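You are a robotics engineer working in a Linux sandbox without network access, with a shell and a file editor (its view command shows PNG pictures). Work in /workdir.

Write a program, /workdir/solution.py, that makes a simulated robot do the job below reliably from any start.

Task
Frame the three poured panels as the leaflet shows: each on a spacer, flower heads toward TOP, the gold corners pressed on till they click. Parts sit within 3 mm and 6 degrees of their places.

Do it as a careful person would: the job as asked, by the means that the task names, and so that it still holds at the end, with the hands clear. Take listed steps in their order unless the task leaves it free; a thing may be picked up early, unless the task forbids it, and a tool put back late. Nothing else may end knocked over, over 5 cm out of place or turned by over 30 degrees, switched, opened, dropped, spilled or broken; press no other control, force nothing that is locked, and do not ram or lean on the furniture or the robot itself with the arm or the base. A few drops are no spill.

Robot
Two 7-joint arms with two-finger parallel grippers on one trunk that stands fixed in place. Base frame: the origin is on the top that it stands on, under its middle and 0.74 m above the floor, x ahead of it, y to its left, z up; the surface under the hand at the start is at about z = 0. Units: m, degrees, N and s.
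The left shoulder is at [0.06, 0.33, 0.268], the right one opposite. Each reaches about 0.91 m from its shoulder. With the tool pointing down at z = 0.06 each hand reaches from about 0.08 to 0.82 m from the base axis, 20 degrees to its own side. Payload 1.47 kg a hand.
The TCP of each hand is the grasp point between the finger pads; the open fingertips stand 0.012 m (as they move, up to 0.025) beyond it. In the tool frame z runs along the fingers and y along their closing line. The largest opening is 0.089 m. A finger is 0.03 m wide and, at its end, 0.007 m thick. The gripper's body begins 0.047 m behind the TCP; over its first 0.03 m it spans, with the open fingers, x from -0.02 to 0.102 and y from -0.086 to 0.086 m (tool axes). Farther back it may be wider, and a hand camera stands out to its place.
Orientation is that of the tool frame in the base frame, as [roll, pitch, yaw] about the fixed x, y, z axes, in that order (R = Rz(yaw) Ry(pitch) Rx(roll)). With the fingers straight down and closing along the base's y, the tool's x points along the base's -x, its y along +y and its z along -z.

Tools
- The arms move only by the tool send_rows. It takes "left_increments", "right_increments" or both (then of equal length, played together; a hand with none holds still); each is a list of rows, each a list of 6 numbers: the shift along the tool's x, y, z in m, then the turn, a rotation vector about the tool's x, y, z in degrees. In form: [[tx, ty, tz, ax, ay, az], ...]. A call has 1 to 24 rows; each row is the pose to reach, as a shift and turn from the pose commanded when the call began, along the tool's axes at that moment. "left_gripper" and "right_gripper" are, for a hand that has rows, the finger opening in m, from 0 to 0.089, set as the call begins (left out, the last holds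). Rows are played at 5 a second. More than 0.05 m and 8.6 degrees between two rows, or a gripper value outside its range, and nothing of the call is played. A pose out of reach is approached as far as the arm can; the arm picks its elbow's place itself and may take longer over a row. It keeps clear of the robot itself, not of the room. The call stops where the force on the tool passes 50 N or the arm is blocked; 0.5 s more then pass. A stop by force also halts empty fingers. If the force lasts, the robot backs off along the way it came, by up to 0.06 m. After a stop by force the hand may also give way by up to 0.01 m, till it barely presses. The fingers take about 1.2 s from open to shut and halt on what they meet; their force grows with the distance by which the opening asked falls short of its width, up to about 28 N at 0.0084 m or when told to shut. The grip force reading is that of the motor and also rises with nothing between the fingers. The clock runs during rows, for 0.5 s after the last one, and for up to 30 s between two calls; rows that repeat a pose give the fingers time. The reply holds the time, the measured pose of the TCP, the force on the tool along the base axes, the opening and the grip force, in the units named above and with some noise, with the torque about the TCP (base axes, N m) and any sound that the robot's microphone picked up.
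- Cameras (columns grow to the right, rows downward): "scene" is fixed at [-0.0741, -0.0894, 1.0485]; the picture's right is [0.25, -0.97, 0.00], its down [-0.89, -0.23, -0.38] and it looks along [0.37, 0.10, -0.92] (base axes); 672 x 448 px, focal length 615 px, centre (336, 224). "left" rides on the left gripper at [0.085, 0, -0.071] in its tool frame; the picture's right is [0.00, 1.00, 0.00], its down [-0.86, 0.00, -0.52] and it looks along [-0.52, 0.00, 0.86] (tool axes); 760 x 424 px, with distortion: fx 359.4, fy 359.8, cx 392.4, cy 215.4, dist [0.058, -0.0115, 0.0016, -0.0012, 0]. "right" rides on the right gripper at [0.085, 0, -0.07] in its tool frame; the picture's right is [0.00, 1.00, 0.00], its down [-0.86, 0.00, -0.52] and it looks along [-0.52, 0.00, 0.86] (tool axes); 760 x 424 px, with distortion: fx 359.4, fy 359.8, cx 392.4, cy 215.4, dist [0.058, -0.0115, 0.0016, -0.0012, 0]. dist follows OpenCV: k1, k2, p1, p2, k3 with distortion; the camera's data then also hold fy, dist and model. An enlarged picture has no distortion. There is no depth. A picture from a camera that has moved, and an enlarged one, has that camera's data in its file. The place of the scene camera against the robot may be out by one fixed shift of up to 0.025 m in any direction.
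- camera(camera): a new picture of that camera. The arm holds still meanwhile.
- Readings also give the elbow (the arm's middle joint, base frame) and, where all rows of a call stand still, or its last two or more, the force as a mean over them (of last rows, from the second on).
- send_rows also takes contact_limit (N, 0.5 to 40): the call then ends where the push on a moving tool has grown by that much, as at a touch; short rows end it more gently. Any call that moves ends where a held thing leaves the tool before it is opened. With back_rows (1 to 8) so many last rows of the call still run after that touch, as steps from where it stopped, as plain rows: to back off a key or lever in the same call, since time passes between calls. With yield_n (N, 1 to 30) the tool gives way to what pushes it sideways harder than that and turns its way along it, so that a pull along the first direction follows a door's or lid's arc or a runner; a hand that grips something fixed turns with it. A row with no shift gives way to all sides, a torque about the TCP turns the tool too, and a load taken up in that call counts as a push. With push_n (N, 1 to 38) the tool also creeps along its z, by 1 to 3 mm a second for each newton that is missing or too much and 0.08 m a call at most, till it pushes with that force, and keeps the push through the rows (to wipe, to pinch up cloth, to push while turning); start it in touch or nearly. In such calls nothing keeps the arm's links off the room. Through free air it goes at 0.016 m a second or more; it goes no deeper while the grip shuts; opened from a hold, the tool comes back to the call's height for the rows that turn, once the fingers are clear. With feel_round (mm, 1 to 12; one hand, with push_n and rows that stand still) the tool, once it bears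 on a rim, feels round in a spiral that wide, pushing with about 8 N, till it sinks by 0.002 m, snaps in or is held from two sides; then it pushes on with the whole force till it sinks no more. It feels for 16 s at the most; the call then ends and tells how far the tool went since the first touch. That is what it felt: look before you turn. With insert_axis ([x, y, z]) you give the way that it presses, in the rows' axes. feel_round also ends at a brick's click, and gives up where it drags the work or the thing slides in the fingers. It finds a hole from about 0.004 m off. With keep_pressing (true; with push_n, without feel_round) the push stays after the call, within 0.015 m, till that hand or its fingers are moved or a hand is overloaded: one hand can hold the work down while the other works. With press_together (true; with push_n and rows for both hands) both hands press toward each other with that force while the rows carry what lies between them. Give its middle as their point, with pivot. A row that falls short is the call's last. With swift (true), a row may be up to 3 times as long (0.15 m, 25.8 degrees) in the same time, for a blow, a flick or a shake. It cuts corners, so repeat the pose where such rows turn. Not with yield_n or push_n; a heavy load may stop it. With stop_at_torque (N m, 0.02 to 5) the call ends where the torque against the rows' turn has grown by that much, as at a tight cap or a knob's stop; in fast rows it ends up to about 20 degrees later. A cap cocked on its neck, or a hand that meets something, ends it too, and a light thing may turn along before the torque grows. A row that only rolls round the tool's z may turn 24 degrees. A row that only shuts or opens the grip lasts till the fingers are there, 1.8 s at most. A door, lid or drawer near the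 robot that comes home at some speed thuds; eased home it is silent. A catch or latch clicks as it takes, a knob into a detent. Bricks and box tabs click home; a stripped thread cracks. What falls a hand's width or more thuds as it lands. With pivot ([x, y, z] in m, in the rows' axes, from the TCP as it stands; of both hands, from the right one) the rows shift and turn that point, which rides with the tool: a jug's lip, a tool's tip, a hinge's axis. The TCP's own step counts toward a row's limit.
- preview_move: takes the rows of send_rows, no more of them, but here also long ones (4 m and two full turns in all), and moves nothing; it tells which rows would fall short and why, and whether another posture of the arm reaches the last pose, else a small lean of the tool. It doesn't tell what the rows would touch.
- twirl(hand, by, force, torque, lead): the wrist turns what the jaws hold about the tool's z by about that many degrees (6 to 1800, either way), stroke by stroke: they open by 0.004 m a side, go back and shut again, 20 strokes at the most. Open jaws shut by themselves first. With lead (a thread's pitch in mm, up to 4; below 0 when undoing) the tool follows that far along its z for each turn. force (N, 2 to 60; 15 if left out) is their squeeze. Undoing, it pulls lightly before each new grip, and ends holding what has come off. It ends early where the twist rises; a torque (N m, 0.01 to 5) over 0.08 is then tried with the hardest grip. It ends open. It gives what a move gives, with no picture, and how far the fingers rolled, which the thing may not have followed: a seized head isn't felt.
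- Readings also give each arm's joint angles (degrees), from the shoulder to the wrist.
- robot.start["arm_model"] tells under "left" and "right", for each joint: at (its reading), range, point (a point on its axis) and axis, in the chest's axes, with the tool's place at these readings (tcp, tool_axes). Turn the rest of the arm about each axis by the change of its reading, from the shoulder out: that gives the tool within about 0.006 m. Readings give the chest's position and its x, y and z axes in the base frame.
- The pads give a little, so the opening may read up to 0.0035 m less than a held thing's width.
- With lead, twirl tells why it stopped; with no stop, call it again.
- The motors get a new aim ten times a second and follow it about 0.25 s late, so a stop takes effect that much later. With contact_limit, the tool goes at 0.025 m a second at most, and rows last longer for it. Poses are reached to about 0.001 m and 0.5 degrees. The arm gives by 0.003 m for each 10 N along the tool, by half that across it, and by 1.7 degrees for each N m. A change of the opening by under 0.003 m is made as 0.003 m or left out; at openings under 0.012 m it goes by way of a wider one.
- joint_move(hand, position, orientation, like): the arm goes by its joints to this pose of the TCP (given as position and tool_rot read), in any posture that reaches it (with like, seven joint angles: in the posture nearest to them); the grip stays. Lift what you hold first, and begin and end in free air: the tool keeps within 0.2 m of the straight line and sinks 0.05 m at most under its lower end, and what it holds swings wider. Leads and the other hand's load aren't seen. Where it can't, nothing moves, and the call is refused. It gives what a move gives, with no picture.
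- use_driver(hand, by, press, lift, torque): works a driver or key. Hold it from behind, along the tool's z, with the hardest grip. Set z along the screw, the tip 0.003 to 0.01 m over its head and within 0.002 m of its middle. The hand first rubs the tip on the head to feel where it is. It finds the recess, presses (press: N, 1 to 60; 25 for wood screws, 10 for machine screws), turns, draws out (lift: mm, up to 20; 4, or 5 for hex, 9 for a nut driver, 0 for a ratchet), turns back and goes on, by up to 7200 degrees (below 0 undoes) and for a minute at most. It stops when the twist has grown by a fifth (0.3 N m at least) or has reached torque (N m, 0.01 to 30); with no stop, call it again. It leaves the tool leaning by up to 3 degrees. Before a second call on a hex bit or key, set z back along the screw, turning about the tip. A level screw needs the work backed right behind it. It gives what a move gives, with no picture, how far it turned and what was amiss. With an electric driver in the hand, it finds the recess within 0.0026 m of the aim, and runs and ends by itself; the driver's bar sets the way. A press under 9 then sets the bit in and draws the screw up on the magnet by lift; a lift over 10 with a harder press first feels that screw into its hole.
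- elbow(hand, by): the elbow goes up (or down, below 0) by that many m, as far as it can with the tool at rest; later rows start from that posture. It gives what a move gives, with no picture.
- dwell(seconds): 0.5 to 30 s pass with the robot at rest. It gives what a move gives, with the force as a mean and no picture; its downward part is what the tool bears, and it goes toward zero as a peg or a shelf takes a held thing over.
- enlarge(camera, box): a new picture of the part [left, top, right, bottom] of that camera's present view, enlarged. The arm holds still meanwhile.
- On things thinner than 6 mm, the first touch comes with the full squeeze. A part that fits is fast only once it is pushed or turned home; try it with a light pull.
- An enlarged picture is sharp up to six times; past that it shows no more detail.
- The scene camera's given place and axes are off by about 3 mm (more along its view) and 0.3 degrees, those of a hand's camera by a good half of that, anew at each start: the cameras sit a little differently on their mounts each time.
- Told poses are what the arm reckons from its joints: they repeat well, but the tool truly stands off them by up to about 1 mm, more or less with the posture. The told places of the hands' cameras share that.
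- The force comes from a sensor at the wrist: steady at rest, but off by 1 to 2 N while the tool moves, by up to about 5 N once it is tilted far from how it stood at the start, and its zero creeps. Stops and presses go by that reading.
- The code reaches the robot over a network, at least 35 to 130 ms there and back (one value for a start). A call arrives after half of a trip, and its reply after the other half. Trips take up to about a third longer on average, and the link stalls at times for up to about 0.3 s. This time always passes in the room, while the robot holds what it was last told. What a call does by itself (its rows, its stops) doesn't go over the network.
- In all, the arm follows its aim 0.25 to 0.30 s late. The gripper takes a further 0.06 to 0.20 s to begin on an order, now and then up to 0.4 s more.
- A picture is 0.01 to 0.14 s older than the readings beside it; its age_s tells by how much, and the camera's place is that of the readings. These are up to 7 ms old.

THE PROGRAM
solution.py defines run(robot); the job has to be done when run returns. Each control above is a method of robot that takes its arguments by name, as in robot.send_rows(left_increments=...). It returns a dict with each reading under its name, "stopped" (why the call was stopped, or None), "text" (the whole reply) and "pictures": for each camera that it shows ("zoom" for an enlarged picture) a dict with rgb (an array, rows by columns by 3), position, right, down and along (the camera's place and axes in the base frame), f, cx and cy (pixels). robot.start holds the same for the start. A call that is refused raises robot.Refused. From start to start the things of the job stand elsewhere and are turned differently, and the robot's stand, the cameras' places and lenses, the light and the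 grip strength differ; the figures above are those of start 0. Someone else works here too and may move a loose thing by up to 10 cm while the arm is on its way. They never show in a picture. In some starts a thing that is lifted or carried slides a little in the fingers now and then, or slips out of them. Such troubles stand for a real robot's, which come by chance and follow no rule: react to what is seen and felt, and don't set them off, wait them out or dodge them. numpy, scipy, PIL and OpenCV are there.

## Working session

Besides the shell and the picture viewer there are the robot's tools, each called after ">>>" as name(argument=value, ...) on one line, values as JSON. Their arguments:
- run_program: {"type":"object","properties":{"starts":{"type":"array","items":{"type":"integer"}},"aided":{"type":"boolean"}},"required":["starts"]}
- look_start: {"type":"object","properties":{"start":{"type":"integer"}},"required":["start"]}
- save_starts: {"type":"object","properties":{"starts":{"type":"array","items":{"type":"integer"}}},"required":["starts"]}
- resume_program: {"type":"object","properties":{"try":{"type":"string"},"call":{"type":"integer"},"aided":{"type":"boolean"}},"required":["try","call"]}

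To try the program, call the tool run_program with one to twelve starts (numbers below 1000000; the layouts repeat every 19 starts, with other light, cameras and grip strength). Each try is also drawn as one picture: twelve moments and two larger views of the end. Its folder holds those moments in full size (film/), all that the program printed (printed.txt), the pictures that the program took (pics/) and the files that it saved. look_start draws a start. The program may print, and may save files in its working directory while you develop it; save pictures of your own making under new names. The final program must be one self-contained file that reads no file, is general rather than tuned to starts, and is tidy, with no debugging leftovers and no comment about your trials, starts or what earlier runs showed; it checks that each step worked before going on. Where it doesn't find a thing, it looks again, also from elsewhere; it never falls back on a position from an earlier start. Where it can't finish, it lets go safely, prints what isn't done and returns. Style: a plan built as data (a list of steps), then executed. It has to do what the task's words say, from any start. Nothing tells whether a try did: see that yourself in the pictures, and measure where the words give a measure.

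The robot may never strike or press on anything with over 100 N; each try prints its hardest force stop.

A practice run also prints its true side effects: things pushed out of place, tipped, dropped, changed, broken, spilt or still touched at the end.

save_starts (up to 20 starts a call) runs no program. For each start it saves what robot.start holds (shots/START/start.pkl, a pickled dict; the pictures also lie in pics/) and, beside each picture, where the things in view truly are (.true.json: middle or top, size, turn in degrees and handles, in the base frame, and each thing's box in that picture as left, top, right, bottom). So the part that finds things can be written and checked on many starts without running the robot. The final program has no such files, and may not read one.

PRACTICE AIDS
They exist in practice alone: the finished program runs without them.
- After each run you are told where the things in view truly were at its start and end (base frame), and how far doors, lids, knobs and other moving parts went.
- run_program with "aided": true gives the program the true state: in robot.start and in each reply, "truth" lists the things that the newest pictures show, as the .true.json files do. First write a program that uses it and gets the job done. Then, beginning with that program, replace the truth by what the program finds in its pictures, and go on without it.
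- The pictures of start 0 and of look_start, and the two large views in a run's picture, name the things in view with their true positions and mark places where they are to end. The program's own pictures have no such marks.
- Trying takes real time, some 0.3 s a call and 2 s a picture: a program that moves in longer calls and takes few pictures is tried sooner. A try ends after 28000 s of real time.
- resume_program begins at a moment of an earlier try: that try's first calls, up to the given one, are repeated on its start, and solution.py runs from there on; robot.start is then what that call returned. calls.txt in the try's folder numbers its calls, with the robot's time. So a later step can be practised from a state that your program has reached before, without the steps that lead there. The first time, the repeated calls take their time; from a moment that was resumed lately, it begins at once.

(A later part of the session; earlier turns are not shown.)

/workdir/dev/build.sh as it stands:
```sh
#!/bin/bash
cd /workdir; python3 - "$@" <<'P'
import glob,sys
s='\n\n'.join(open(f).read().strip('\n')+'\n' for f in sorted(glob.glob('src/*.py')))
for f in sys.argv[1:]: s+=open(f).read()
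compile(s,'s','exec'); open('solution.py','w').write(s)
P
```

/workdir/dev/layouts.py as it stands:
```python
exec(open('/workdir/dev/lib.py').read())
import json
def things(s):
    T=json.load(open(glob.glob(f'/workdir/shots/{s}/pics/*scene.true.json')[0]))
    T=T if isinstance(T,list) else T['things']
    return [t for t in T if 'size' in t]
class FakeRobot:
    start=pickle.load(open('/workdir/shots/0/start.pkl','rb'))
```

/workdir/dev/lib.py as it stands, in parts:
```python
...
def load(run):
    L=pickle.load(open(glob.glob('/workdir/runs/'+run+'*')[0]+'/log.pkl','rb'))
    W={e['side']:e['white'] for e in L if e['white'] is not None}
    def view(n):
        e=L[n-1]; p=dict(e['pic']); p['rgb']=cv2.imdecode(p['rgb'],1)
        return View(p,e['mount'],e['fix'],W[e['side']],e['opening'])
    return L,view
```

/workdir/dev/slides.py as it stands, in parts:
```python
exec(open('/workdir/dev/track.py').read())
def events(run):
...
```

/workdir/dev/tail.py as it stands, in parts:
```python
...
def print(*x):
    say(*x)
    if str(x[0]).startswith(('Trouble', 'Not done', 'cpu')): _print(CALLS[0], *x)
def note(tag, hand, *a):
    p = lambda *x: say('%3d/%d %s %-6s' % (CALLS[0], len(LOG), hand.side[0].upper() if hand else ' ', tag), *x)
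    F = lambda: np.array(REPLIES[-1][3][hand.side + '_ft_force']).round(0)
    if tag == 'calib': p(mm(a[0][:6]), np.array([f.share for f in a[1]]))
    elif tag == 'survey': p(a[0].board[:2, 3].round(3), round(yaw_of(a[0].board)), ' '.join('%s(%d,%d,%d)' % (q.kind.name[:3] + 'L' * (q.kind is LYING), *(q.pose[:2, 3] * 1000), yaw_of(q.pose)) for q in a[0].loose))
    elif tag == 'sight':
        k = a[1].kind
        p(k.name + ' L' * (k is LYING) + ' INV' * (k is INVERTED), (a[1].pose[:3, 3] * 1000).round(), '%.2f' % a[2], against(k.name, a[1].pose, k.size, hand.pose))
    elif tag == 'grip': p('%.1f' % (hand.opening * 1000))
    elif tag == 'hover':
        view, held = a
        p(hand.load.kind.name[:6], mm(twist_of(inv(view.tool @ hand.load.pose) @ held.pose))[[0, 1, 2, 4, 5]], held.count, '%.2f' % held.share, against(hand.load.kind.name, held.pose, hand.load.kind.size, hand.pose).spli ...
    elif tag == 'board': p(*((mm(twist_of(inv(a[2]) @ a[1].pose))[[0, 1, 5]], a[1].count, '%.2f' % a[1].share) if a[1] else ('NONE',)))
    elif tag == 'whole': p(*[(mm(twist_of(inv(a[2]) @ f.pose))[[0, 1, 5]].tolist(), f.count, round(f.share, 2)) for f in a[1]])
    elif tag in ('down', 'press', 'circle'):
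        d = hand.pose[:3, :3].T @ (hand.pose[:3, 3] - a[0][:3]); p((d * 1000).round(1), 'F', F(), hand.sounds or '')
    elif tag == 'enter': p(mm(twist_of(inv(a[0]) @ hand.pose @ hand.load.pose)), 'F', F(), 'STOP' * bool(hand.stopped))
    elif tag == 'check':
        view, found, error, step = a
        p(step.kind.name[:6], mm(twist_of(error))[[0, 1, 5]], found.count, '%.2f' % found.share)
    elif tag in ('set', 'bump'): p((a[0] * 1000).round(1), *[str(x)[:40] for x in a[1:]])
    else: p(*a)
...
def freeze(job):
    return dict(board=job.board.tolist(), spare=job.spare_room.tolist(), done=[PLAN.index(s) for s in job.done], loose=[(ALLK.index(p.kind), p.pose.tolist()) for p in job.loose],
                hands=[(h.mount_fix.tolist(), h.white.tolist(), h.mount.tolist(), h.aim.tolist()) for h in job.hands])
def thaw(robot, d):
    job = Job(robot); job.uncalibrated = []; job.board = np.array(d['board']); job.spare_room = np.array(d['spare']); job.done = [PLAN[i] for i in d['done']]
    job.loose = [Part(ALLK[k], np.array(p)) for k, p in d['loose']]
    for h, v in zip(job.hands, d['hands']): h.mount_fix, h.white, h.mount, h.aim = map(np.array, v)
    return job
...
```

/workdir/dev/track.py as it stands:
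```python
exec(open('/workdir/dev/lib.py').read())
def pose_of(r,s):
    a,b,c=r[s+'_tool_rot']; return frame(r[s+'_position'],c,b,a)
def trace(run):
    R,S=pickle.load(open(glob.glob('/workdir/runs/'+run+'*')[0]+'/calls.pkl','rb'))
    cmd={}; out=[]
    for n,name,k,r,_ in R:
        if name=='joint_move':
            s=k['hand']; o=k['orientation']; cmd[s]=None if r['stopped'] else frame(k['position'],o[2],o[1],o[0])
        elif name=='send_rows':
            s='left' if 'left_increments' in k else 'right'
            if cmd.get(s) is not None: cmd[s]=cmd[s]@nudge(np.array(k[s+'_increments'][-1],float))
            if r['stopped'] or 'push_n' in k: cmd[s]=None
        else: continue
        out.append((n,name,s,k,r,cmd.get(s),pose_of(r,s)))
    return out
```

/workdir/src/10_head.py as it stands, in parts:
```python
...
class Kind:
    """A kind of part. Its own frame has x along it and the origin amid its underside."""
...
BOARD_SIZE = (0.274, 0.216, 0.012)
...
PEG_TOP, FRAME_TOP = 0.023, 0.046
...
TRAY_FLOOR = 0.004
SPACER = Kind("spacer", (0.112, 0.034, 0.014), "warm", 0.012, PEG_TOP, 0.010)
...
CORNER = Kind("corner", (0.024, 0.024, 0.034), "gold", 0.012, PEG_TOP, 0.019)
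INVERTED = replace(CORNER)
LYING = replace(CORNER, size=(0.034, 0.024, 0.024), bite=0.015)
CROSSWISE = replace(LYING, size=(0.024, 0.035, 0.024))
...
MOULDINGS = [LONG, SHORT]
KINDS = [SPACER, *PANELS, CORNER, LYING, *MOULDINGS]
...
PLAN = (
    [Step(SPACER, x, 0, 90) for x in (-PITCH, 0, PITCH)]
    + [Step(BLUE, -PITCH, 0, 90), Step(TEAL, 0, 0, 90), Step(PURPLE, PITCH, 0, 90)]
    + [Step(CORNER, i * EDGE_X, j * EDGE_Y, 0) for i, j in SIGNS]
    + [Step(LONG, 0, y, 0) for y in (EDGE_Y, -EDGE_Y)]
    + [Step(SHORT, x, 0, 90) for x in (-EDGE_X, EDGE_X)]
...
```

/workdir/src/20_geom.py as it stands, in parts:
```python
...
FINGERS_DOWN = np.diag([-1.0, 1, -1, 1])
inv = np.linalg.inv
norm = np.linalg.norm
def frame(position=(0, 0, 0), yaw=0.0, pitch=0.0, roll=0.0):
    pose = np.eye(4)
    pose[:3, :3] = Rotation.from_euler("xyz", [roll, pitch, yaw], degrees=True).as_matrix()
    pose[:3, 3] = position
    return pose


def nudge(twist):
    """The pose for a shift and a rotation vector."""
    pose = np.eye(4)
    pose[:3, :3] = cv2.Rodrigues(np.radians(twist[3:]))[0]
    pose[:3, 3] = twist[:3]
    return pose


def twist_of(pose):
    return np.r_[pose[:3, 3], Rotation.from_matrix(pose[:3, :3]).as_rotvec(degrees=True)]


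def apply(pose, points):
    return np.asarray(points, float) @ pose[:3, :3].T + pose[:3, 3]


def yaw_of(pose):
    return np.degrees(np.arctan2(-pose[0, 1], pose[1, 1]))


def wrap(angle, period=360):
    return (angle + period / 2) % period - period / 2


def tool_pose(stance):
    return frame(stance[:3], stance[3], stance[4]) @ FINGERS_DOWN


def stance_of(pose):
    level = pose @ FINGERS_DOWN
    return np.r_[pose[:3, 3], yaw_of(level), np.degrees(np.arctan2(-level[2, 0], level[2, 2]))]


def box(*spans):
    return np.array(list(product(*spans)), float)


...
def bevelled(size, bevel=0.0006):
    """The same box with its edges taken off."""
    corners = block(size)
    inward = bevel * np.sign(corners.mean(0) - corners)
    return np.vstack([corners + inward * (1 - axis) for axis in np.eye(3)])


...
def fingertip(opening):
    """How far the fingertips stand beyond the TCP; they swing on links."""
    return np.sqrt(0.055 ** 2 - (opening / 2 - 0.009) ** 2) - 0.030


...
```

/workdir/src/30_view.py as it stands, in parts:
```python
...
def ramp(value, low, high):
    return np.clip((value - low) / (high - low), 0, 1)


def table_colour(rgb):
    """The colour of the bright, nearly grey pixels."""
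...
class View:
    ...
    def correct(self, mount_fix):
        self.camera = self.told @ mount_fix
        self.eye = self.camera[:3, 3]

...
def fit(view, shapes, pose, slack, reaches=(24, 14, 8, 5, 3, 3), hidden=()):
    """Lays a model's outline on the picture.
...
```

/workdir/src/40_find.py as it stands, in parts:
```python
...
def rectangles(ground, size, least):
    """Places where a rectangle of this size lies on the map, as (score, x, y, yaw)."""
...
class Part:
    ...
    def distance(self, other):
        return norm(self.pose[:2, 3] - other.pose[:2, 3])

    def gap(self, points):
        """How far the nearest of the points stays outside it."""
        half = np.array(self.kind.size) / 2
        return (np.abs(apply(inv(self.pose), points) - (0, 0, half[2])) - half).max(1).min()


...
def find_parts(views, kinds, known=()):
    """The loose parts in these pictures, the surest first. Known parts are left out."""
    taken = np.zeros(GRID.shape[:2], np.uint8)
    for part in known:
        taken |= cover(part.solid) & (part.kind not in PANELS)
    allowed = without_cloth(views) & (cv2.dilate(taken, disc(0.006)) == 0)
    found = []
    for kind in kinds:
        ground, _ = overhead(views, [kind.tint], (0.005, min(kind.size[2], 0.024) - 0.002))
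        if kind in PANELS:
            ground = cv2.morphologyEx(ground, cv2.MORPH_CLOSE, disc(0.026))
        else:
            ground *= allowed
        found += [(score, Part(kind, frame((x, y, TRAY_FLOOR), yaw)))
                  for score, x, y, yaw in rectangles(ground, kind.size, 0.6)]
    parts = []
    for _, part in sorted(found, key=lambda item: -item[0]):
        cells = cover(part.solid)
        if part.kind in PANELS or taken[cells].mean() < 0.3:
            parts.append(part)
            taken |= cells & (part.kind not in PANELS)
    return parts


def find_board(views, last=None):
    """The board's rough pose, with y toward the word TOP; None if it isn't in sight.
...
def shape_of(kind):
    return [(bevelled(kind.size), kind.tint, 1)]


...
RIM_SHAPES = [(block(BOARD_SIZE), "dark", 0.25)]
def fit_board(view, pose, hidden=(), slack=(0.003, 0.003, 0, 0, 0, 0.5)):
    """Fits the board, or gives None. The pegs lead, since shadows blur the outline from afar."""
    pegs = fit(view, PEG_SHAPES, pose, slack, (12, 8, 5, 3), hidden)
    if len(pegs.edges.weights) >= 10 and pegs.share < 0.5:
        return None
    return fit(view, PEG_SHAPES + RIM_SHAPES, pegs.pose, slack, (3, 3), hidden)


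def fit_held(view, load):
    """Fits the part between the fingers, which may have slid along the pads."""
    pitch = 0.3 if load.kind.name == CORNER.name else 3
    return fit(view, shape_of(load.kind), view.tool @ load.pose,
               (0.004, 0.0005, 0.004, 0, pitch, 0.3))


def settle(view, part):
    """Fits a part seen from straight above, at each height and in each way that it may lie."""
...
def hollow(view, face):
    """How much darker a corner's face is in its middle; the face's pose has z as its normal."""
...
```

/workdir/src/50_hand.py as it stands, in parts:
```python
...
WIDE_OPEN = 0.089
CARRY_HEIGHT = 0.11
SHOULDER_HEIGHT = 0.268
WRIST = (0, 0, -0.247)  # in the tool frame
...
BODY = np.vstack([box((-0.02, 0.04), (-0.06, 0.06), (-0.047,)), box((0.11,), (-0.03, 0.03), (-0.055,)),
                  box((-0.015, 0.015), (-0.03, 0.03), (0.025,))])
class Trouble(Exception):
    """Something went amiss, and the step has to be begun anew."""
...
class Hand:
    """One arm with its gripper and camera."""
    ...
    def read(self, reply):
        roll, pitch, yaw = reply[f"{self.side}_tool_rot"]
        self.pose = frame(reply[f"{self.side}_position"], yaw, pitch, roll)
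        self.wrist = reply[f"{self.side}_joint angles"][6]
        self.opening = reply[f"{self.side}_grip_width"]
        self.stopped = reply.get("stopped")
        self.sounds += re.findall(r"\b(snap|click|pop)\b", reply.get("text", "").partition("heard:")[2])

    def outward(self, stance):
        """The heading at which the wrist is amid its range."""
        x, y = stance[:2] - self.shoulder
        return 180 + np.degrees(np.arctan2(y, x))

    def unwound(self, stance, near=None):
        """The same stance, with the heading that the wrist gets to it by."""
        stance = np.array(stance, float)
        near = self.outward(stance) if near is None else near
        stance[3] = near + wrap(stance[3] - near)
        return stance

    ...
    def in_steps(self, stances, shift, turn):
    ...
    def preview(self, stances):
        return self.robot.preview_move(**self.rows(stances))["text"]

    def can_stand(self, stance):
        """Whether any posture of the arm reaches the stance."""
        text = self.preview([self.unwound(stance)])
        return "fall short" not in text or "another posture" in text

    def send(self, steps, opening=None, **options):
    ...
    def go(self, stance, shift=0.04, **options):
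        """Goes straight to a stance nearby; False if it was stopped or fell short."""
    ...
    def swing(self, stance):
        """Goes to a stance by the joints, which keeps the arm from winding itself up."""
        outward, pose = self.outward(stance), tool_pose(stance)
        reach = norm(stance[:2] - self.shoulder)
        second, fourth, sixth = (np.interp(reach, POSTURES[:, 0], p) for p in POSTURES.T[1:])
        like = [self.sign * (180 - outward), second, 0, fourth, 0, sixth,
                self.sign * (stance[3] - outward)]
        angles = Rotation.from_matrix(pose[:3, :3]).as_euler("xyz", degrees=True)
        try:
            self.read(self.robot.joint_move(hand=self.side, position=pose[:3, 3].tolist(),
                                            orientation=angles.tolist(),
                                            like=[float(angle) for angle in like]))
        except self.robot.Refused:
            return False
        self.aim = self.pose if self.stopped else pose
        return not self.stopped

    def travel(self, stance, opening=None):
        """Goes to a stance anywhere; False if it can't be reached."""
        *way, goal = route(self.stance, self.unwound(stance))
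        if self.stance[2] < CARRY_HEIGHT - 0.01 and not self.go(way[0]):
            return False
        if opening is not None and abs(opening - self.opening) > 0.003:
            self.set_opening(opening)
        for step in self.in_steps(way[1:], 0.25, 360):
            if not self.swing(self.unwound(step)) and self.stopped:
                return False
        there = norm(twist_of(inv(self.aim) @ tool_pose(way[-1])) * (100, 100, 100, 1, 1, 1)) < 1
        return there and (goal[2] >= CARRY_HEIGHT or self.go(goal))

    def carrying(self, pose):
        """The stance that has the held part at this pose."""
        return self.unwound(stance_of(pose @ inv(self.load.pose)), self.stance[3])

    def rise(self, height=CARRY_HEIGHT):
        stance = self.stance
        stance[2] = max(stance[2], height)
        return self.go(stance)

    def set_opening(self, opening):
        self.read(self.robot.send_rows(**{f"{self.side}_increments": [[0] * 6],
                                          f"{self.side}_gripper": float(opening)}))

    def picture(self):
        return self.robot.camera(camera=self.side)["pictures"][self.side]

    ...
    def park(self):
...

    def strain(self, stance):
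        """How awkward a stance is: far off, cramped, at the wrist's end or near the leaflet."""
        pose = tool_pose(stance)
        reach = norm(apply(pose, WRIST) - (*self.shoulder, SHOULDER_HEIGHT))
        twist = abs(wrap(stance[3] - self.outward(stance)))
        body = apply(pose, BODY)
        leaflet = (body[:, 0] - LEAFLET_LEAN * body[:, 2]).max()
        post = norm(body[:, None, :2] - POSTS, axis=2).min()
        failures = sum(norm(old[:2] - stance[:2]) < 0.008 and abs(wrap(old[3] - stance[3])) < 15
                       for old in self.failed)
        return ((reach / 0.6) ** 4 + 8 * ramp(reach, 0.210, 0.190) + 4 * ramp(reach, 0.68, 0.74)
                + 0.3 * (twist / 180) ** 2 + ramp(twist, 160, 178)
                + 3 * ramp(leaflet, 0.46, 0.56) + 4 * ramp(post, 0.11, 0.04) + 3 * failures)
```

```bash
cd /workdir && cp -r src /tmp/src_019 && python3 - <<'E'
import re
def sub(path, old, new):
    s=open(path).read(); assert s.count(old)==1, (path, old, s.count(old)); open(path,'w').write(s.replace(old,new))
F='src/40_find.py'
sub(F,'''        found += [(score, Part(kind, frame((x, y, TRAY_FLOOR), yaw)))
                  for score, x, y, yaw in rectangles(ground, kind.size, 0.6)]
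''','''        places = sorted(rectangles(ground, kind.size, 0.6), reverse=True)
        found += [(score, Part(kind, frame((x, y, TRAY_FLOOR), yaw)))
                  for score, x, y, yaw in (places[:1] if kind in PANELS else places)]
''')
sub(F,'''    pitch = 0.3 if load.kind.name == CORNER.name else 3
    return fit(view, shape_of(load.kind), view.tool @ load.pose,
               (0.004, 0.0005, 0.004, 0, pitch, 0.3))
''','''    kinds, pitch = [load.kind], 3
    if load.kind.name == CORNER.name:  # in shade its sides look brown
        kinds, pitch = [load.kind, replace(load.kind, tint="warm")], 0.3
    fits = [fit(view, shape_of(kind), view.tool @ load.pose, (0.004, 0.0005, 0.004, 0, pitch, 0.3))
            for kind in kinds]
    return max(fits, key=lambda found: found.count)
''')
H='src/50_hand.py'
sub(H,'''        except self.robot.Refused:
            return False
        self.aim = self.pose if self.stopped else pose
        return not self.stopped
''','''        except self.robot.Refused:
            self.stopped = None
            return False
        self.aim = self.pose if self.stopped else pose
        return not self.stopped
''')
sub(H,'''        there = norm(twist_of(inv(self.aim) @ tool_pose(way[-1])) * (100, 100, 100, 1, 1, 1)) < 1
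        return there and (goal[2] >= CARRY_HEIGHT or self.go(goal))
''','''        if norm(twist_of(inv(self.aim) @ tool_pose(way[-1])) * (100, 100, 100, 1, 1, 1)) > 1:
            straight = self.in_steps([self.unwound(way[-1], self.stance[3])], 0.1, 20)
            if "fall short" in self.preview(straight) or not self.go(way[-1]):
                return False
        return goal[2] >= CARRY_HEIGHT or self.go(goal)
''')
sub(H,'''        reach = norm(apply(pose, WRIST) - (*self.shoulder, SHOULDER_HEIGHT))
''','''        arm = apply(pose, WRIST) - (*self.shoulder, SHOULDER_HEIGHT)
        reach = norm(arm)
''')
sub(H,'''        failures = sum(norm(old[:2] - stance[:2]) < 0.008 and abs(wrap(old[3] - stance[3])) < 15
                       for old in self.failed)
        return ((reach / 0.6) ** 4 + 8 * ramp(reach, 0.210, 0.190) + 4 * ramp(reach, 0.68, 0.74)
''','''        failures = sum(norm(old[:2] - stance[:2]) < 0.008 and norm(wrap(old[3:] - stance[3:])) < 12
                       for old in self.failed)
        return ((reach / 0.6) ** 4 + 12 * ramp(reach, 0.68, 0.74)
                + 8 * ramp(reach, 0.21, 0.19) + ramp(norm(arm[:2]), 0.27, 0.17)
''')
E
cat > src/60_job.py <<'E'
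# -------------------------------------------------------------------- grips

TIP_LEANS = (60, -30)  # the hand leans from one to the other to tip a corner over
QUARTERS = (0, 90, 180, 270)
LEAST_ROOM = 0.0015    # beside the shut fingers
LEAST_BITE = 0.005


def pinch(pose, lean, width):
    """The stance that has the middle of its fingertips at the pose's origin."""
    return stance_of(pose @ frame(pitch=lean) @ frame((0, 0, fingertip(width))) @ FINGERS_DOWN)


def tip_drop(lean):
    """How far a leaning fingertip's edge hangs below its middle."""
    return 0.015 * abs(np.sin(np.radians(lean)))


def lifted(stance, by):
    return stance + (0, 0, by, 0, 0)


def turns_of(part):
    return QUARTERS if part.kind.name == CORNER.name else QUARTERS[::2]


@dataclass(frozen=True)
class Way:
    """A way to carry a part: the hand, its turns to the part and to the place, and the grip."""
    hand: Hand
    first: int
    second: int
    shift: float
    lean: float

    def held(self, part):
        """The part with its x along the hand's heading."""
        kind = CROSSWISE if part.kind is LYING and self.first % 180 else part.kind
        return Part(kind, part.pose @ frame(yaw=self.first))

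    def grasp(self, part):
        kind = part.kind
        tips = (-kind.hold - self.shift, 0, kind.size[2] - kind.bite + tip_drop(self.lean))
        return pinch(part.pose @ frame(tips), self.lean, kind.size[1])

    def room(self, part, others):
        """The gap between other parts and the shut fingers, which thicken toward the hand."""
        held = self.held(part)
        width = held.kind.size[1]
        fingers = [(x, side * (width / 2 + share * (0.007 + 0.4 * up)), fingertip(width) - up)
                   for x, side, share, up in product((-0.015, 0, 0.015), (-1, 1), (0.3, 1),
                                                     np.arange(0, 0.025, 0.005))]
        points = apply(tool_pose(self.grasp(held)), fingers)
        return min([other.gap(points) for other in others if other.distance(part) < 0.25], default=1)


@dataclass(frozen=True, eq=False)
class Option:
    """The stances that a hand must reach to do a thing, and what else speaks against it."""
    hand: Hand
    stances: tuple
    drawback: float
    plan: object = None

    @property
    def cost(self):
        return self.drawback + sum(map(self.hand.strain, self.stances))


def lookout(part, turn):
    """The stance whose camera has the whole of a part straight below, between open fingers."""
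    pose, size = frame(part.pose[:3, 3], yaw_of(part.pose) + turn), part.kind.size
    x, y, z = apply(pose, (0.056 - max(size[turn % 180 > 0] / 2 - 0.055, 0), 0, 0))
    return np.array([x, y, max(z, TRAY_FLOOR) + 0.106 + 0.16 * size[0], yaw_of(pose), 20])


def on_top(part, turn, lean):
    """The stance with the shut fingertips, or their lower edge, amid a part's top."""
    back = 0.015 * np.cos(np.radians(lean)) * (lean > 0)
    tips = frame(yaw=turn) @ frame((-back, 0, part.kind.size[2] + tip_drop(lean)))
    return pinch(part.pose @ tips, lean, 0)


def tipping(part, leans):
    """The stances that take a corner at one lean and set it down at the other, and how far it goes."""
    length, width, height = part.kind.size
    first, second = (tip_drop(lean) + 0.004 for lean in leans)
    along = np.sign(leans[0]) * (second - length / 2)
    take, put = (pinch(part.pose @ frame((along, 0, up)), lean, width)
                 for up, lean in zip((first, second), leans))
    return take, put, along + np.sign(leans[0]) * (first - height / 2)


def take(hand, part, stance, opening):
    """Takes hold of a part. Fingers that meet something on the way down grip higher, if they can."""
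    if not hand.travel(lifted(stance, 0.045), opening=opening):
        hand.failed.append(stance)
        raise Trouble(f"the {hand.side} hand can't get to the {part.kind.name}")
    hand.go(stance, contact_limit=6)
    if hand.pose[2, 3] - stance[2] > part.kind.bite - LEAST_BITE:
        hand.failed.append(stance)
        note("bump", hand, hand.pose[:3, 3] - stance[:3], hand.stopped)
        raise Trouble(f"the fingers can't get round the {part.kind.name}")
    hand.set_opening(0)
    if abs(hand.opening - part.kind.size[1]) > 0.003:
        note("grip", hand)
        hand.set_opening(max(opening, min(hand.opening + 0.008, WIDE_OPEN)))
        raise Trouble(f"the fingers missed the {part.kind.name}")
    x, _, z, _, pitch = stance_of(inv(hand.pose) @ part.pose)
    hand.load = Part(part.kind, frame((x, 0, z), pitch=pitch) @ FINGERS_DOWN)
    hand.origin = stance_of(hand.pose)


def check_grip(hand):
    if hand.opening < hand.load.kind.size[1] - 0.004:
        name, hand.load = hand.load.kind.name, None
        raise Trouble(f"the {name} slipped out of the fingers")


def follow_load(hand, view):
    """Brings the held part's place in the fingers up to date."""
    found = fit_held(view, hand.load)
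    note("hover", hand, view, found)
    if found.share < 0.55:
        raise Trouble(f"the {hand.load.kind.name} isn't held as it should be")
    hand.load.pose = inv(view.tool) @ found.pose


def carry(hand, stance):
    arrived = hand.travel(stance)
    check_grip(hand)
    if not arrived:
        hand.failed.append(stance)
        raise Trouble(f"the {hand.side} arm can't carry the {hand.load.kind.name} there")


def release(hand, gap):
    hand.set_opening(hand.opening + gap)
    hand.load = None
    hand.rise()


def set_down(hand, stance):
    """Lowers the held part till it stands, and lets go."""
    if hand.go(lifted(stance, 0.012), contact_limit=6):
        hand.go(lifted(stance, -0.008), contact_limit=4, shift=0.002)
    note("set", hand, hand.pose[:3, 3] - stance[:3])
    release(hand, 0.008)


def enter_frame(hand, place):
    """Brings a moulding down between its two corners.

    There is hardly any play, so its far end goes in first and is held against that
    corner while the near end follows.
    """
    kind = hand.load.kind
    length = kind.size[0]
    for along, far, near, shift in ((-0.003, 0.010, 0.022, 0.02), (-0.003, -0.007, 0.005, 0.004),
                                    (0.0003, -0.007, 0.005, 0.002), (0.0015, -0.007, -0.006, 0.002),
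                                    (0.0002, -0.009, -0.009, 0.002)):
        far_end = frame((length / 2 + along, 0, kind.entry + far - kind.seat),
                        pitch=np.degrees((near - far) / length))
        hand.go(hand.carrying(place @ far_end @ frame((-length / 2, 0, 0))), shift, contact_limit=8)
        note("enter", hand, place)


def insert(hand, place):
    """Lowers the held part onto its pegs or its spacer; True if it went down all the way."""
    kind, home = hand.load.kind, hand.carrying(place)
    if kind in MOULDINGS:
        enter_frame(hand, place)
    else:
        hand.go(lifted(home, kind.entry + 0.005 - kind.seat), contact_limit=6)
    hand.go(lifted(home, -0.003), 0.002, contact_limit=5)
    note("down", hand, home)
    for radius in (0.001, 0.002, 0.003):
        left = hand.pose[2, 3] - home[2]
        if not 0.0025 < left < 0.0135:
            break
        circle = [(radius * np.cos(a), radius * np.sin(a)) for a in np.arange(12) * np.pi / 5]
        hand.send([home + (x, y, left, 0, 0) for x, y in circle + [(0, 0)] * 3], push_n=5)
        note("circle", hand, home)
    check_grip(hand)
    return hand.pose[2, 3] - home[2] < 0.003


def press(hand, top, forces):
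    """Presses with each force in turn till something clicks; gives the height felt, above top."""
    heard = len(hand.sounds)
    for force in forces:
        if hand.go(lifted(top, 0.004), contact_limit=5):
            hand.go(lifted(top, -0.016), 0.001, contact_limit=force)
        note("press", hand, top)
        if hand.sounds[heard:]:
            break
    height = hand.pose[2, 3] - top[2]
    hand.rise()
    return height


# ------------------------------------------------------------------ the job

SURVEY = {"right": (-0.705, -0.525, -0.345, -0.165), "left": (0.485, 0.305, 0.125)}
HOVER = 0.072  # height of a held part's underside while it and its place are measured
TRIES = 10     # for each step
FRAME = Kind("frame", (*BOARD_SIZE[:2], FRAME_TOP), "dark", 0, 0, 0)


class Job:
    """What is known of the table, and the work on it."""

    def __init__(self, robot):
        self.hands = [Hand(robot, side) for side in SURVEY]
        self.uncalibrated = list(self.hands)
        self.board = None
        self.loose = []
        self.put_in = []        # the steps whose part has been left in its place
        self.done = []          # those of them that have passed their check
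        self.spare_room = None  # where the spacers and panels lay; corners are stood up there

    def place_of(self, step):
        return self.board @ frame((step.x, step.y, step.kind.seat), step.yaw)

    @property
    def in_sight(self):
        """The steps put in, but for spacers that a panel covers."""
        covered = [step.x for step in self.put_in if step.kind in PANELS]
        return [step for step in self.put_in if not (step.kind is SPACER and step.x in covered)]

    @property
    def placed(self):
        return [Part(step.kind, self.place_of(step)) for step in self.in_sight]

    def others(self, part):
        return [other for other in self.loose if other is not part] + self.placed

    # ---- reaching

    def clear_for(self, hand):
        for other in self.hands:
            if other is not hand and not other.park():
                raise Trouble(f"the {other.side} arm can't get out of the way")

    def easiest(self, options, purpose):
        """The easiest option that is in reach."""
        for _ in range(16):
            option = min(options, key=lambda option: option.cost)
            hand = option.hand
            self.clear_for(hand)
            beyond = [stance for stance in option.stances
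                      if hand.strain(stance) > 1 and not hand.can_stand(stance)]
            if not beyond:
                return option
            hand.failed += beyond
        raise Trouble(f"no arm can {purpose}")

    def visit(self, options, opening, purpose):
        """Goes to the first stance of the easiest option that the arm finds a way to."""
        for _ in range(4):
            option = self.easiest(options, purpose)
            if option.hand.travel(option.stances[0], opening):
                return option
            note("visit", option.hand, purpose, option.stances[0])
            option.hand.failed.append(option.stances[0])
        raise Trouble(f"no arm can {purpose}")

    def look_at(self, part, wanted_hand, wanted_turn):
        """A view straight down on a part, if possible from the hand and the turn wanted."""
        options = [Option(hand, (lookout(part, turn),),
                          2 * (hand is not wanted_hand) + abs(wrap(turn - wanted_turn, 180)) / 90
                          + (turn != wanted_turn) / 2)
                   for hand, turn in product(self.hands, QUARTERS)]
        return self.visit(options, WIDE_OPEN, f"get above the {part.kind.name}").hand.view()

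    def above(self, part, wanted_hand):
        """Brings shut fingertips above a part; gives the hand and the stance that touches it."""
        options = []
        for hand, turn, lean in product(self.hands, QUARTERS, (0, 15, 30)):
            top = on_top(part, turn, lean)
            drawback = lean / 8 + (hand is not wanted_hand)
            drawback += abs(wrap(top[3] - hand.stance[3])) / 360
            options.append(Option(hand, (lifted(top, 0.02), top), drawback))
        option = self.visit(options, 0, f"touch the {part.kind.name}")
        return option.hand, option.stances[1]

    # ---- looking

    def survey(self):
        """Looks the whole table over for the board and the loose parts."""
        views = []
        for hand in self.hands:
            self.clear_for(hand)
            pictures = [hand.picture() for y in SURVEY[hand.side]
                        if hand.travel([0.3, y, 0.26, 90 * hand.sign, 20], opening=WIDE_OPEN)]
            if pictures and hand.white is None:
                hand.white = np.median([table_colour(p["rgb"]) for p in pictures], 0)
            views += [hand.view(picture) for picture in pictures]
        board = find_board(views, self.board if self.put_in else None)
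        if board is None:
            raise Trouble("the board isn't in sight")
        if self.uncalibrated:
            self.board = board
            while self.uncalibrated:
                self.calibrate(self.uncalibrated[-1])
                self.uncalibrated.pop()
        else:
            self.view_board([board, self.board])
        wanted = [step.kind.name for step in PLAN if step not in self.put_in]
        self.loose = find_parts(views, [kind for kind in KINDS if kind.name in wanted], self.placed)
        flat = [part.pose[:2, 3] for part in self.loose if part.kind in (SPACER, *PANELS)]
        if flat and self.spare_room is None:
            self.spare_room = (np.min(flat, 0) + np.max(flat, 0)) / 2
        note("survey", hand, self)

    def calibrate(self, hand):
        """Finds how the camera truly sits on the hand, from the board seen from three sides."""
        self.clear_for(hand)
        middle = self.board[:2, 3]
        views = [hand.view() for turn in (-120, 0, 120)
                 if hand.travel([*middle, 0.19, hand.outward(middle) + turn, 20])]
        fits = [fit_board(view, self.board, slack=(0.005, 0.005, 0.003, 0.3, 0.3, 2))
                for view in views]
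        if None in fits:
            raise Trouble("the board's pegs don't show where they should")

        def moved(values):
            return self.board @ frame((*values[6:8], 0), values[8])

        def errors(values):
            for view in views:
                view.correct(nudge(values[:6]))
            return np.concatenate(
                [found.edges.errors(view, moved(values)) * np.sqrt(found.edges.weights)
                 for view, found in zip(views, fits)] + [values[:3] / 0.002, values[3:6] / 0.2])

        scale = [0.001] * 3 + [0.1] * 3 + [0.001, 0.001, 0.1]
        values = least_squares(errors, np.zeros(9), loss="soft_l1", f_scale=0.7, x_scale=scale).x
        hand.mount_fix, self.board = nudge(values[:6]), moved(values)
        note("calib", hand, values, fits)

    def view_board(self, guesses):
        """Measures the board in a view of the whole of it, and gives that view."""
        middle, yaw = guesses[0][:2, 3], yaw_of(guesses[0])
        options = [Option(hand, (np.array([*middle, 0.21, yaw + turn, 20]),), 0)
                   for hand, turn in product(self.hands, (90, -90))]
        view = self.visit(options, WIDE_OPEN, "get above the board").hand.view()
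        shapes = RIM_SHAPES + [(apply(inv(self.board) @ part.pose, bevelled(part.kind.size)),
                                part.kind.tint, 1) for part in self.placed]
        fits = [fit(view, shapes, guess, (0.01, 0.01, 0, 0, 0, 3), (16, 10, 6, 3)) for guess in guesses]
        note("whole", None, view, fits, self.board)
        self.board = max(fits, key=lambda found: found.count).pose
        self.follow_board(view)
        return view

    def follow_board(self, view, *hiding):
        """Brings the board's pose up to date from the pegs; False if they don't show as they should."""
        found = fit_board(view, self.board, [part.solid for part in (*self.placed, *hiding)])
        note("board", None, view, found, self.board)
        if found is not None:
            self.board = found.pose
        return found is not None

    def sight(self, hand, part, turn):
        """Brings what is known of a loose part up to date."""
        for _ in range(2):
            view = self.look_at(part, hand, turn)
            kinds = [kind for kind in KINDS if kind.tint == part.kind.tint]
            seen = [other for other in find_parts([view], kinds, self.placed)
                    if other.kind.name == part.kind.name]
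            if not seen:
                raise Trouble(f"the {part.kind.name} isn't where it was")
            found, share = settle(view, min(seen, key=part.distance))
            note("sight", hand, view, found, share)
            moved = part.distance(found)
            part.kind, part.pose = found.kind, found.pose
            if moved < 0.012:
                break

    def sits(self, view, step):
        """Whether the view shows the step's part in its place."""
        place = self.place_of(step)
        found = fit(view, shape_of(step.kind), place, (0.002, 0.002, 0, 0, 0, 2), (8, 5, 3, 3))
        error = inv(place) @ found.pose
        note("check", None, view, found, error, step)
        return found.share > 0.4 and norm(error[:2, 3]) < 0.003 and abs(yaw_of(error)) < 4

    # ---- choosing

    def ways(self, part, place):
        """The options for bringing a part to a place."""
        shifts, leans = (0, 0.015, 0.03, 0.045), (0, 15, -15)
        if part.kind.name == CORNER.name:
            shifts, leans = (0,), (*leans, 30)
        symmetry = 360 if part.kind in PANELS else 90 if part.kind in (CORNER, INVERTED) else 180
        others, options = self.others(part), []
        for values in product(self.hands, turns_of(part), turns_of(part), shifts, leans):
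            way = Way(*values)
            if (way.first - way.second) % symmetry == 0:
                held = way.held(part)
                stances = way.grasp(held), way.grasp(Part(held.kind, place @ frame(yaw=way.second)))
                drawback = (25 * way.shift + abs(way.lean) / 10 + (held.kind is CROSSWISE)
                            + 6 * ramp(way.room(part, others), 0.005, 0))
                options.append(Option(way.hand, stances, drawback, way))
        return options

    def choose(self, part, place):
        option = self.easiest(self.ways(part, place), f"bring the {part.kind.name} to its place")
        note("way", option.hand, part.kind.name, *list(vars(option.plan).values())[1:], round(option.cost, 1))
        return option.plan

    def stage(self, part):
        """The hand and the place that suit best for standing a corner up."""
        others, options = self.others(part) + [Part(FRAME, self.board)], []
        for offset, yaw in product(box((-0.03, 0, 0.03), (-0.03, 0, 0.03)), range(0, 360, 30)):
            place = frame((*self.spare_room + offset, TRAY_FLOOR), yaw)
            stances = tipping(Part(LYING, place), TIP_LEANS)[:2]
            body = np.vstack([apply(tool_pose(stance), BODY) for stance in stances])
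            drawback = 10 * norm(offset) + 6 * ramp(min(other.gap(body) for other in others), 0.04, 0)
            options += [Option(hand, stances, drawback, place) for hand in self.hands]
        option = min(options, key=lambda option: option.cost)
        return option.hand, option.plan

    def pick_for(self, step):
        """The loose part that suits a step best. One that is half stood up comes first."""
        missing = sum(other.kind is step.kind and other not in self.put_in for other in PLAN)
        spares = [part for part in self.loose if part.kind.name == step.kind.name][:missing]
        if not spares:
            raise Trouble(f"no {step.kind.name} is in sight")

        def cost(part):
            staged = step.kind is CORNER and norm(part.pose[:2, 3] - self.spare_room) < 0.06
            easiest = min(option.cost for option in self.ways(part, self.place_of(step)))
            return easiest + 20 * (part.kind is not step.kind) - 40 * staged

        return min(spares, key=cost)

    # ---- moving parts

    def make_room(self, way, part):
        """Drags a part clear of its neighbours, with the shut fingertips on its top."""
        others = self.others(part)
        hand, top = self.above(part, way.hand)

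        def cost(shift):
            half, moved = (Part(part.kind, frame(shift * k) @ part.pose) for k in (0.5, 1))
            clash = min(other.gap(np.vstack([half.girdle, moved.girdle])) for other in others)
            return (6 * ramp(way.room(moved, others), 0.008, 0) + 10 * ramp(clash, 0, -0.003)
                    + 40 * norm(shift) + hand.strain(top + (*shift, 0, 0)))

        shift = min((part.pose[:3, :3] @ frame(yaw=turn)[:3, 0] * (length, length, 0)
                     for length, turn in product((0.015, 0.03, 0.045), range(0, 360, 45))), key=cost)
        hand.failed.append(top + (*shift, 0, 0))
        hand.go(lifted(top, -0.006), 0.002, contact_limit=3)
        if hand.stopped:
            start = lifted(hand.stance, -0.001)
            hand.go(start)
            hand.go(start + (*shift, 0, 0), 0.003, contact_limit=12)
            part.pose = frame((*(hand.pose[:2, 3] - start[:2]), 0)) @ part.pose
        note("drag", hand, shift * 1000, str(hand.stopped)[:20])
        hand.rise()

    def fetch(self, part, place):
        """Takes up a part for a place, and gives the way; None if something else has to come first."""
        kind, looked = part.kind, []
        way = self.choose(part, place)
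        while way.hand not in looked:
            looked.append(way.hand)
            self.sight(way.hand, part, way.first)
            if part.kind is not kind:
                return None
            way = self.choose(part, place)
        held, room = way.held(part), way.room(part, self.others(part))
        if room < LEAST_ROOM:
            self.make_room(way, part)
            return None
        spread = np.clip(2 * room - 0.003, 0.005, 0.014)
        take(way.hand, held, way.grasp(held), held.kind.size[1] + spread)
        return way

    def stand_up(self, part):
        """Brings a corner to the spare room and tips it a quarter turn, toward its hole."""
        hand, place = self.stage(part)

        def turn_to_stage():
            turn = wrap(yaw_of(place) - yaw_of(part.pose))
            rest = wrap(turn, 180 if part.kind is LYING else 90)
            there = abs(rest) < 15 and norm(part.pose[:2, 3] - place[:2, 3]) < 0.02
            return round(turn - rest) % 360 if there else None

        if turn_to_stage() is None:
            way = self.fetch(part, place)
            if way is None:
                return
            stance = way.hand.carrying(place @ frame(yaw=way.second))
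            carry(way.hand, lifted(stance, 0.04))
            set_down(way.hand, stance)
            part.pose = place
        self.sight(hand, part, turn_to_stage())
        if part.kind is CORNER or turn_to_stage() is None:
            return
        part.pose = frame((*part.pose[:2, 3], TRAY_FLOOR), yaw_of(part.pose) + turn_to_stage())
        self.clear_for(hand)
        leans = TIP_LEANS
        if part.kind is LYING:
            aslant = tipping(part, leans[::-1])[0]
            if not hand.travel(lifted(aslant, 0.06), WIDE_OPEN):
                hand.failed.append(aslant)
                raise Trouble("the camera can't get to see the corner's end")
            end = part.pose @ frame((-LYING.size[0] / 2, 0, LYING.size[2] / 2), pitch=90)
            if hollow(hand.view(), end) < 0.45:
                leans = leans[::-1]
        first, second, along = tipping(part, leans)
        take(hand, part, first, part.kind.size[1] + 0.014)
        if not (hand.go(lifted(first, 0.03)) and hand.go(lifted(second, 0.03))):
            check_grip(hand)
            hand.failed += tipping(Part(LYING, place), TIP_LEANS)[:2]
            raise Trouble(f"the {hand.side} arm can't tip the corner")
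        check_grip(hand)
        set_down(hand, second)
        part.kind = CORNER if part.kind is LYING else LYING
        part.pose = part.pose @ frame((along, 0, 0))

    def seat(self, hand, step, turn):
        """Puts the held part in, measuring it and its place anew before each attempt."""
        kind = step.kind
        inward = 0.025 * np.sign((step.x, step.y)) * (kind in MOULDINGS)  # so that its pegs show
        for _ in range(4):
            hover = self.board @ frame((*((step.x, step.y) - inward), HOVER), step.yaw + turn)
            carry(hand, hand.carrying(hover))
            view = hand.view()
            follow_load(hand, view)
            if not self.follow_board(view, Part(kind, view.tool @ hand.load.pose)):
                raise Trouble("the board isn't where it was")
            if insert(hand, self.place_of(step) @ frame(yaw=turn)):
                release(hand, 0.005)
                return
        hand.failed.append(hand.carrying(self.place_of(step) @ frame(yaw=turn)))
        raise Trouble(f"the {kind.name} won't go home")

    def bring(self, step):
        """Gets a part ready for a step and puts it in; gives the way that it was carried."""
        part = self.pick_for(step)
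        for _ in range(8):
            if part.kind is not step.kind:
                self.stand_up(part)
            elif way := self.fetch(part, self.place_of(step)):
                self.seat(way.hand, step, way.second)
                self.loose.remove(part)
                self.put_in.append(step)
                return way
        raise Trouble(f"the {step.kind.name} can't be got ready")

    def check(self, step, hand=None, turn=0):
        """Looks at a part that has been put in, then presses it home and feels its height."""
        view = self.look_at(Part(step.kind, self.place_of(step)), hand, turn)
        self.follow_board(view)
        if self.sits(view, step):
            hand, top = self.above(Part(step.kind, self.place_of(step)), hand)
            height = press(hand, top, (18, 32) if step.kind is CORNER else (5,))
            if -0.005 < height < 0.0025:
                self.done.append(step)
                return
        self.put_in.remove(step)
        raise Trouble(f"the {step.kind.name} doesn't sit in its place")

    def do(self, step):
        """Carries out one step of the plan, and checks it."""
        if step in self.put_in:
            self.check(step)
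        else:
            way = self.bring(step)
            self.check(step, way.hand, way.second)

    def inspect(self):
        """Looks the finished frame over, and checks anew whatever is in doubt."""
        view = self.view_board([self.board])
        popped = any("pop" in hand.sounds for hand in self.hands)
        doubtful = [step for step in self.in_sight
                    if not self.sits(view, step) or (popped and step.kind is CORNER)]
        for step in doubtful:
            self.done.remove(step)
            self.check(step)

    def let_go(self):
        """Puts back whatever is held, and lifts the hands."""
        for hand in self.hands:
            if hand.load is not None:
                hand.travel(lifted(hand.origin, 0.04))
                set_down(hand, hand.origin)
            hand.rise()


def run(robot):
    job = Job(robot)
    for hand in job.hands:
        x, y, _, heading, _ = hand.stance
        hand.go([min(x, 0.3), y, 0.22, heading, 0])
    troubles, unsure = Counter(), True
    while max(troubles.values(), default=0) < TRIES:
        step = next((step for step in PLAN if step not in job.done), None)
        try:
            if unsure:
                job.survey()
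            unsure = False
            if step is None:
                job.inspect()
                break
            job.do(step)
        except (Trouble, robot.Refused) as trouble:
            print(f"Trouble: {trouble}.")
            job.let_go()
            troubles[step] += 1
            unsure = True
    for hand in job.hands:
        hand.park()
    for step in PLAN:
        if step not in job.done:
            print(f"Not done: the {step.kind.name} at ({step.x}, {step.y}) on the board.")
E
python3 - <<'E'
def sub(path, old, new):
    s=open(path).read(); assert s.count(old)==1, (path, old, s.count(old)); open(path,'w').write(s.replace(old,new))
sub('dev/lib.py',"glob.glob('/workdir/runs/'+run+'*')[0]","sorted(glob.glob('/workdir/runs/'+run+'*'))[0]")
sub('dev/track.py',"glob.glob('/workdir/runs/'+run+'*')[0]","sorted(glob.glob('/workdir/runs/'+run+'*'))[0]")
sub('dev/tail.py',"done=[PLAN.index(s) for s in job.done],","done=[PLAN.index(s) for s in job.done], put=[PLAN.index(s) for s in job.put_in],")
sub('dev/tail.py',"job.done = [PLAN[i] for i in d['done']]","job.done = [PLAN[i] for i in d['done']]; job.put_in = [PLAN[i] for i in d.get('put', d['done'])]")
sub('dev/tail.py',"d = hand.pose[:3, :3].T @ (hand.pose[:3, 3] - a[0][:3]); p((d * 1000).round(1), 'F', F(), hand.sounds or '')","d = hand.pose[:3, 3] - a[0][:3]; p((d * 1000).round(1), 'lean %d' % round(a[0][4]), 'F', F(), REPLIES[-1][3]['text'].partition('heard:')[2][:30])")
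E
cat > /tmp/a.py <<'E'
exec(open('/workdir/dev/layouts.py').read())
job=Job(FakeRobot)
for s in (0,8,10,12,16,17,18):
    T=things(s); b=[t for t in T if 'board' in t['name']][0]
    B=frame((*b['centre'][:2],0),b['yaw']); job.board=B
    fl=[t['centre'][:2] for t in T if 'spacer' in t['name'] or 'canvas' in t['name']]
    job.spare_room=(np.min(fl,0)+np.max(fl,0))/2; job.put_in=PLAN[:6]
    t0=time.time()
    h,pl=job.stage(None); print(s,'stage',h.side,pl[:2,3],round(yaw_of(pl)),[round(h.strain(x),1) for x in tipping(Part(LYING,pl),TIP_LEANS)[:2]],time.time()-t0)
    for st in PLAN[6:]:
        place=job.place_of(st); P=Part(st.kind,place)
        src=Part(CORNER,pl) if st.kind is CORNER else Part(st.kind,frame((*[t for t in T if t['name']==st.kind.name][0]['centre'][:2],0.004),0))
        t0=time.time(); o=min(job.ways(src,place),key=lambda o:o.cost); dt=time.time()-t0
        lk=min((h.strain(lookout(P,t)),h.side,t) for h in job.hands for t in QUARTERS)
        tp=min((2*h.strain(on_top(P,t,l))+l/8,h.side,t,l) for h in job.hands for t in QUARTERS for l in(0,15,30))
        if o.cost>2 or tp[0]>1.5: print('   ',st.kind.name[:6],place[:2,3],o.hand.side,list(vars(o.plan).values())[1:],[round(o.hand.strain(x),1) for x in o.stances],'look %.1f %s %d'%lk,'top %.1f %s %d %d'%tp,'%.2fs'%dt)
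E
python3 /tmp/a.py
```

```text
0 stage right [ 0.31 -0.3 ] 120 [np.float64(0.1), np.float64(0.1)] 0.03571009635925293
    corner [ 0.11 -0.02] right [90, 180, 0, 0] [np.float64(0.2), np.float64(2.3)] look 3.0 right 0 top 4.5 left 180 0 0.04s
    short  [0.14 0.07] left [180, 180, 0, 0] [np.float64(0.1), np.float64(0.5)] look 1.0 right 270 top 2.3 right 180 0 0.03s
8 stage right [ 0.31 -0.31] -90 [np.float64(0.2), np.float64(0.1)] 0.0356442928314209
    long m [0.14 0.  ] left [180, 180, 0.045, 0] [np.float64(0.1), np.float64(1.3)] look 1.3 left 90 top 0.9 right 270 0 0.03s
10 stage right [ 0.27 -0.4 ] -120 [np.float64(0.1), np.float64(0.1)] 0.03583478927612305
    corner [ 0.22 -0.21] right [270, 270, 0, -15] [np.float64(0.1), np.float64(0.1)] look 0.2 right 180 top 1.6 left 180 0 0.04s
12 stage right [ 0.3  -0.41] 90 [np.float64(0.1), np.float64(0.1)] 0.03561258316040039
    corner [0.1  0.02] right [90, 270, 0, 0] [np.float64(0.2), np.float64(2.5)] look 3.3 left 90 top 4.8 left 270 0 0.04s
    corner [ 0.12 -0.22] right [180, 90, 0, 30] [np.float64(0.2), np.float64(2.7)] look 1.8 left 180 top 7.0 left 270 0 0.04s
    long m [ 0.11 -0.1 ] left [180, 180, 0, 0] [np.float64(0.1), np.float64(1.9)] look 1.1 right 90 top 2.8 left 180 0 0.03s
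    short  [ 0.21 -0.22] left [180, 180, 0, 0] [np.float64(0.1), np.float64(0.9)] look 0.2 right 90 top 1.6 left 90 0 0.03s
16 stage right [ 0.3 -0.4] 90 [np.float64(0.1), np.float64(0.1)] 0.03554224967956543
    corner [0.12 0.01] right [90, 0, 0, 0] [np.float64(0.2), np.float64(1.4)] look 2.3 left 180 top 2.9 right 0 0 0.04s
    corner [ 0.15 -0.18] right [90, 0, 0, -15] [np.float64(0.1), np.float64(0.5)] look 0.2 left 270 top 1.3 left 0 0 0.04s
    short  [ 0.14 -0.09] left [180, 180, 0, 0] [np.float64(0.1), np.float64(0.5)] look 0.7 right 90 top 2.4 left 180 0 0.03s
17 stage right [ 0.27 -0.59] 60 [np.float64(0.2), np.float64(0.3)] 0.0354313850402832
    corner [ 0.21 -0.39] right [0, 270, 0, -15] [np.float64(0.2), np.float64(0.4)] look 0.4 right 0 top 5.7 right 0 30 0.04s
    long m [ 0.21 -0.27] left [180, 0, 0, 0] [np.float64(0.1), np.float64(1.3)] look 0.4 right 90 top 2.4 left 270 0 0.03s
18 stage right [ 0.27 -0.59] 60 [np.float64(0.2), np.float64(0.2)] 0.035475969314575195
    corner [ 0.19 -0.38] right [0, 180, 0, -15] [np.float64(0.2), np.float64(1.6)] look 0.7 right 0 top 7.4 right 270 30 0.04s
    corner [ 0.16 -0.2 ] right [0, 180, 0, -15] [np.float64(0.2), np.float64(0.5)] look 0.2 left 90 top 1.4 left 180 0 0.04s
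    short  [ 0.18 -0.29] left [180, 0, 0, 0] [np.float64(0.2), np.float64(3.8)] look 2.1 right 270 top 2.9 left 90 0 0.03s
```

```bash
cd /workdir && python3 - <<'E'
def sub(path, old, new):
    s=open(path).read(); assert s.count(old)==1, (path, old, s.count(old)); open(path,'w').write(s.replace(old,new))
sub('src/60_job.py',"np.cos(np.radians(lean)) * (lean > 0)","np.cos(np.radians(lean)) * np.sign(lean)")
sub('src/60_job.py',"product(self.hands, QUARTERS, (0, 15, 30))","product(self.hands, QUARTERS, (0, 15, -15, 30))")
E
sed -i 's/for l in(0,15,30)/for l in(0,15,-15,30)/' /tmp/a.py; python3 /tmp/a.py | grep -E "corner|^[0-9]" | sed 's/np.float64//g'; dev/build.sh dev/tail.py; python3 -m pyflakes solution.py 2>/dev/null | head; nproc
```

```text
0 stage right [ 0.31 -0.3 ] 120 [(0.1), (0.1)] 0.03568720817565918
    corner [ 0.11 -0.02] right [90, 180, 0, 0] [(0.2), (2.3)] look 3.0 right 0 top 4.2 right 180 -15 0.04s
8 stage right [ 0.31 -0.31] -90 [(0.2), (0.1)] 0.035892486572265625
10 stage right [ 0.27 -0.4 ] -120 [(0.1), (0.1)] 0.03545880317687988
12 stage right [ 0.3  -0.41] 90 [(0.1), (0.1)] 0.035417795181274414
    corner [0.1  0.02] right [90, 270, 0, 0] [(0.2), (2.5)] look 3.3 left 90 top 4.6 left 270 -15 0.04s
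    corner [ 0.12 -0.22] right [180, 90, 0, 30] [(0.2), (2.7)] look 1.8 left 180 top 4.8 left 270 -15 0.04s
16 stage right [ 0.3 -0.4] 90 [(0.1), (0.1)] 0.03530311584472656
    corner [0.12 0.01] right [90, 0, 0, 0] [(0.2), (1.4)] look 2.3 left 180 top 2.6 left 0 -15 0.04s
    corner [ 0.15 -0.18] right [90, 0, 0, -15] [(0.1), (0.5)] look 0.2 left 270 top -0.8 right 90 -15 0.04s
17 stage right [ 0.27 -0.59] 60 [(0.2), (0.3)] 0.035460472106933594
    corner [ 0.21 -0.39] right [0, 270, 0, -15] [(0.2), (0.4)] look 0.4 right 0 top -0.7 right 270 -15 0.04s
18 stage right [ 0.27 -0.59] 60 [(0.2), (0.2)] 0.03536558151245117
    corner [ 0.19 -0.38] right [0, 180, 0, -15] [(0.2), (1.6)] look 0.7 right 0 top 7.4 right 270 30 0.04s
    corner [ 0.16 -0.2 ] right [0, 180, 0, -15] [(0.2), (0.5)] look 0.2 left 90 top -0.6 right 180 -15 0.04s
2
```

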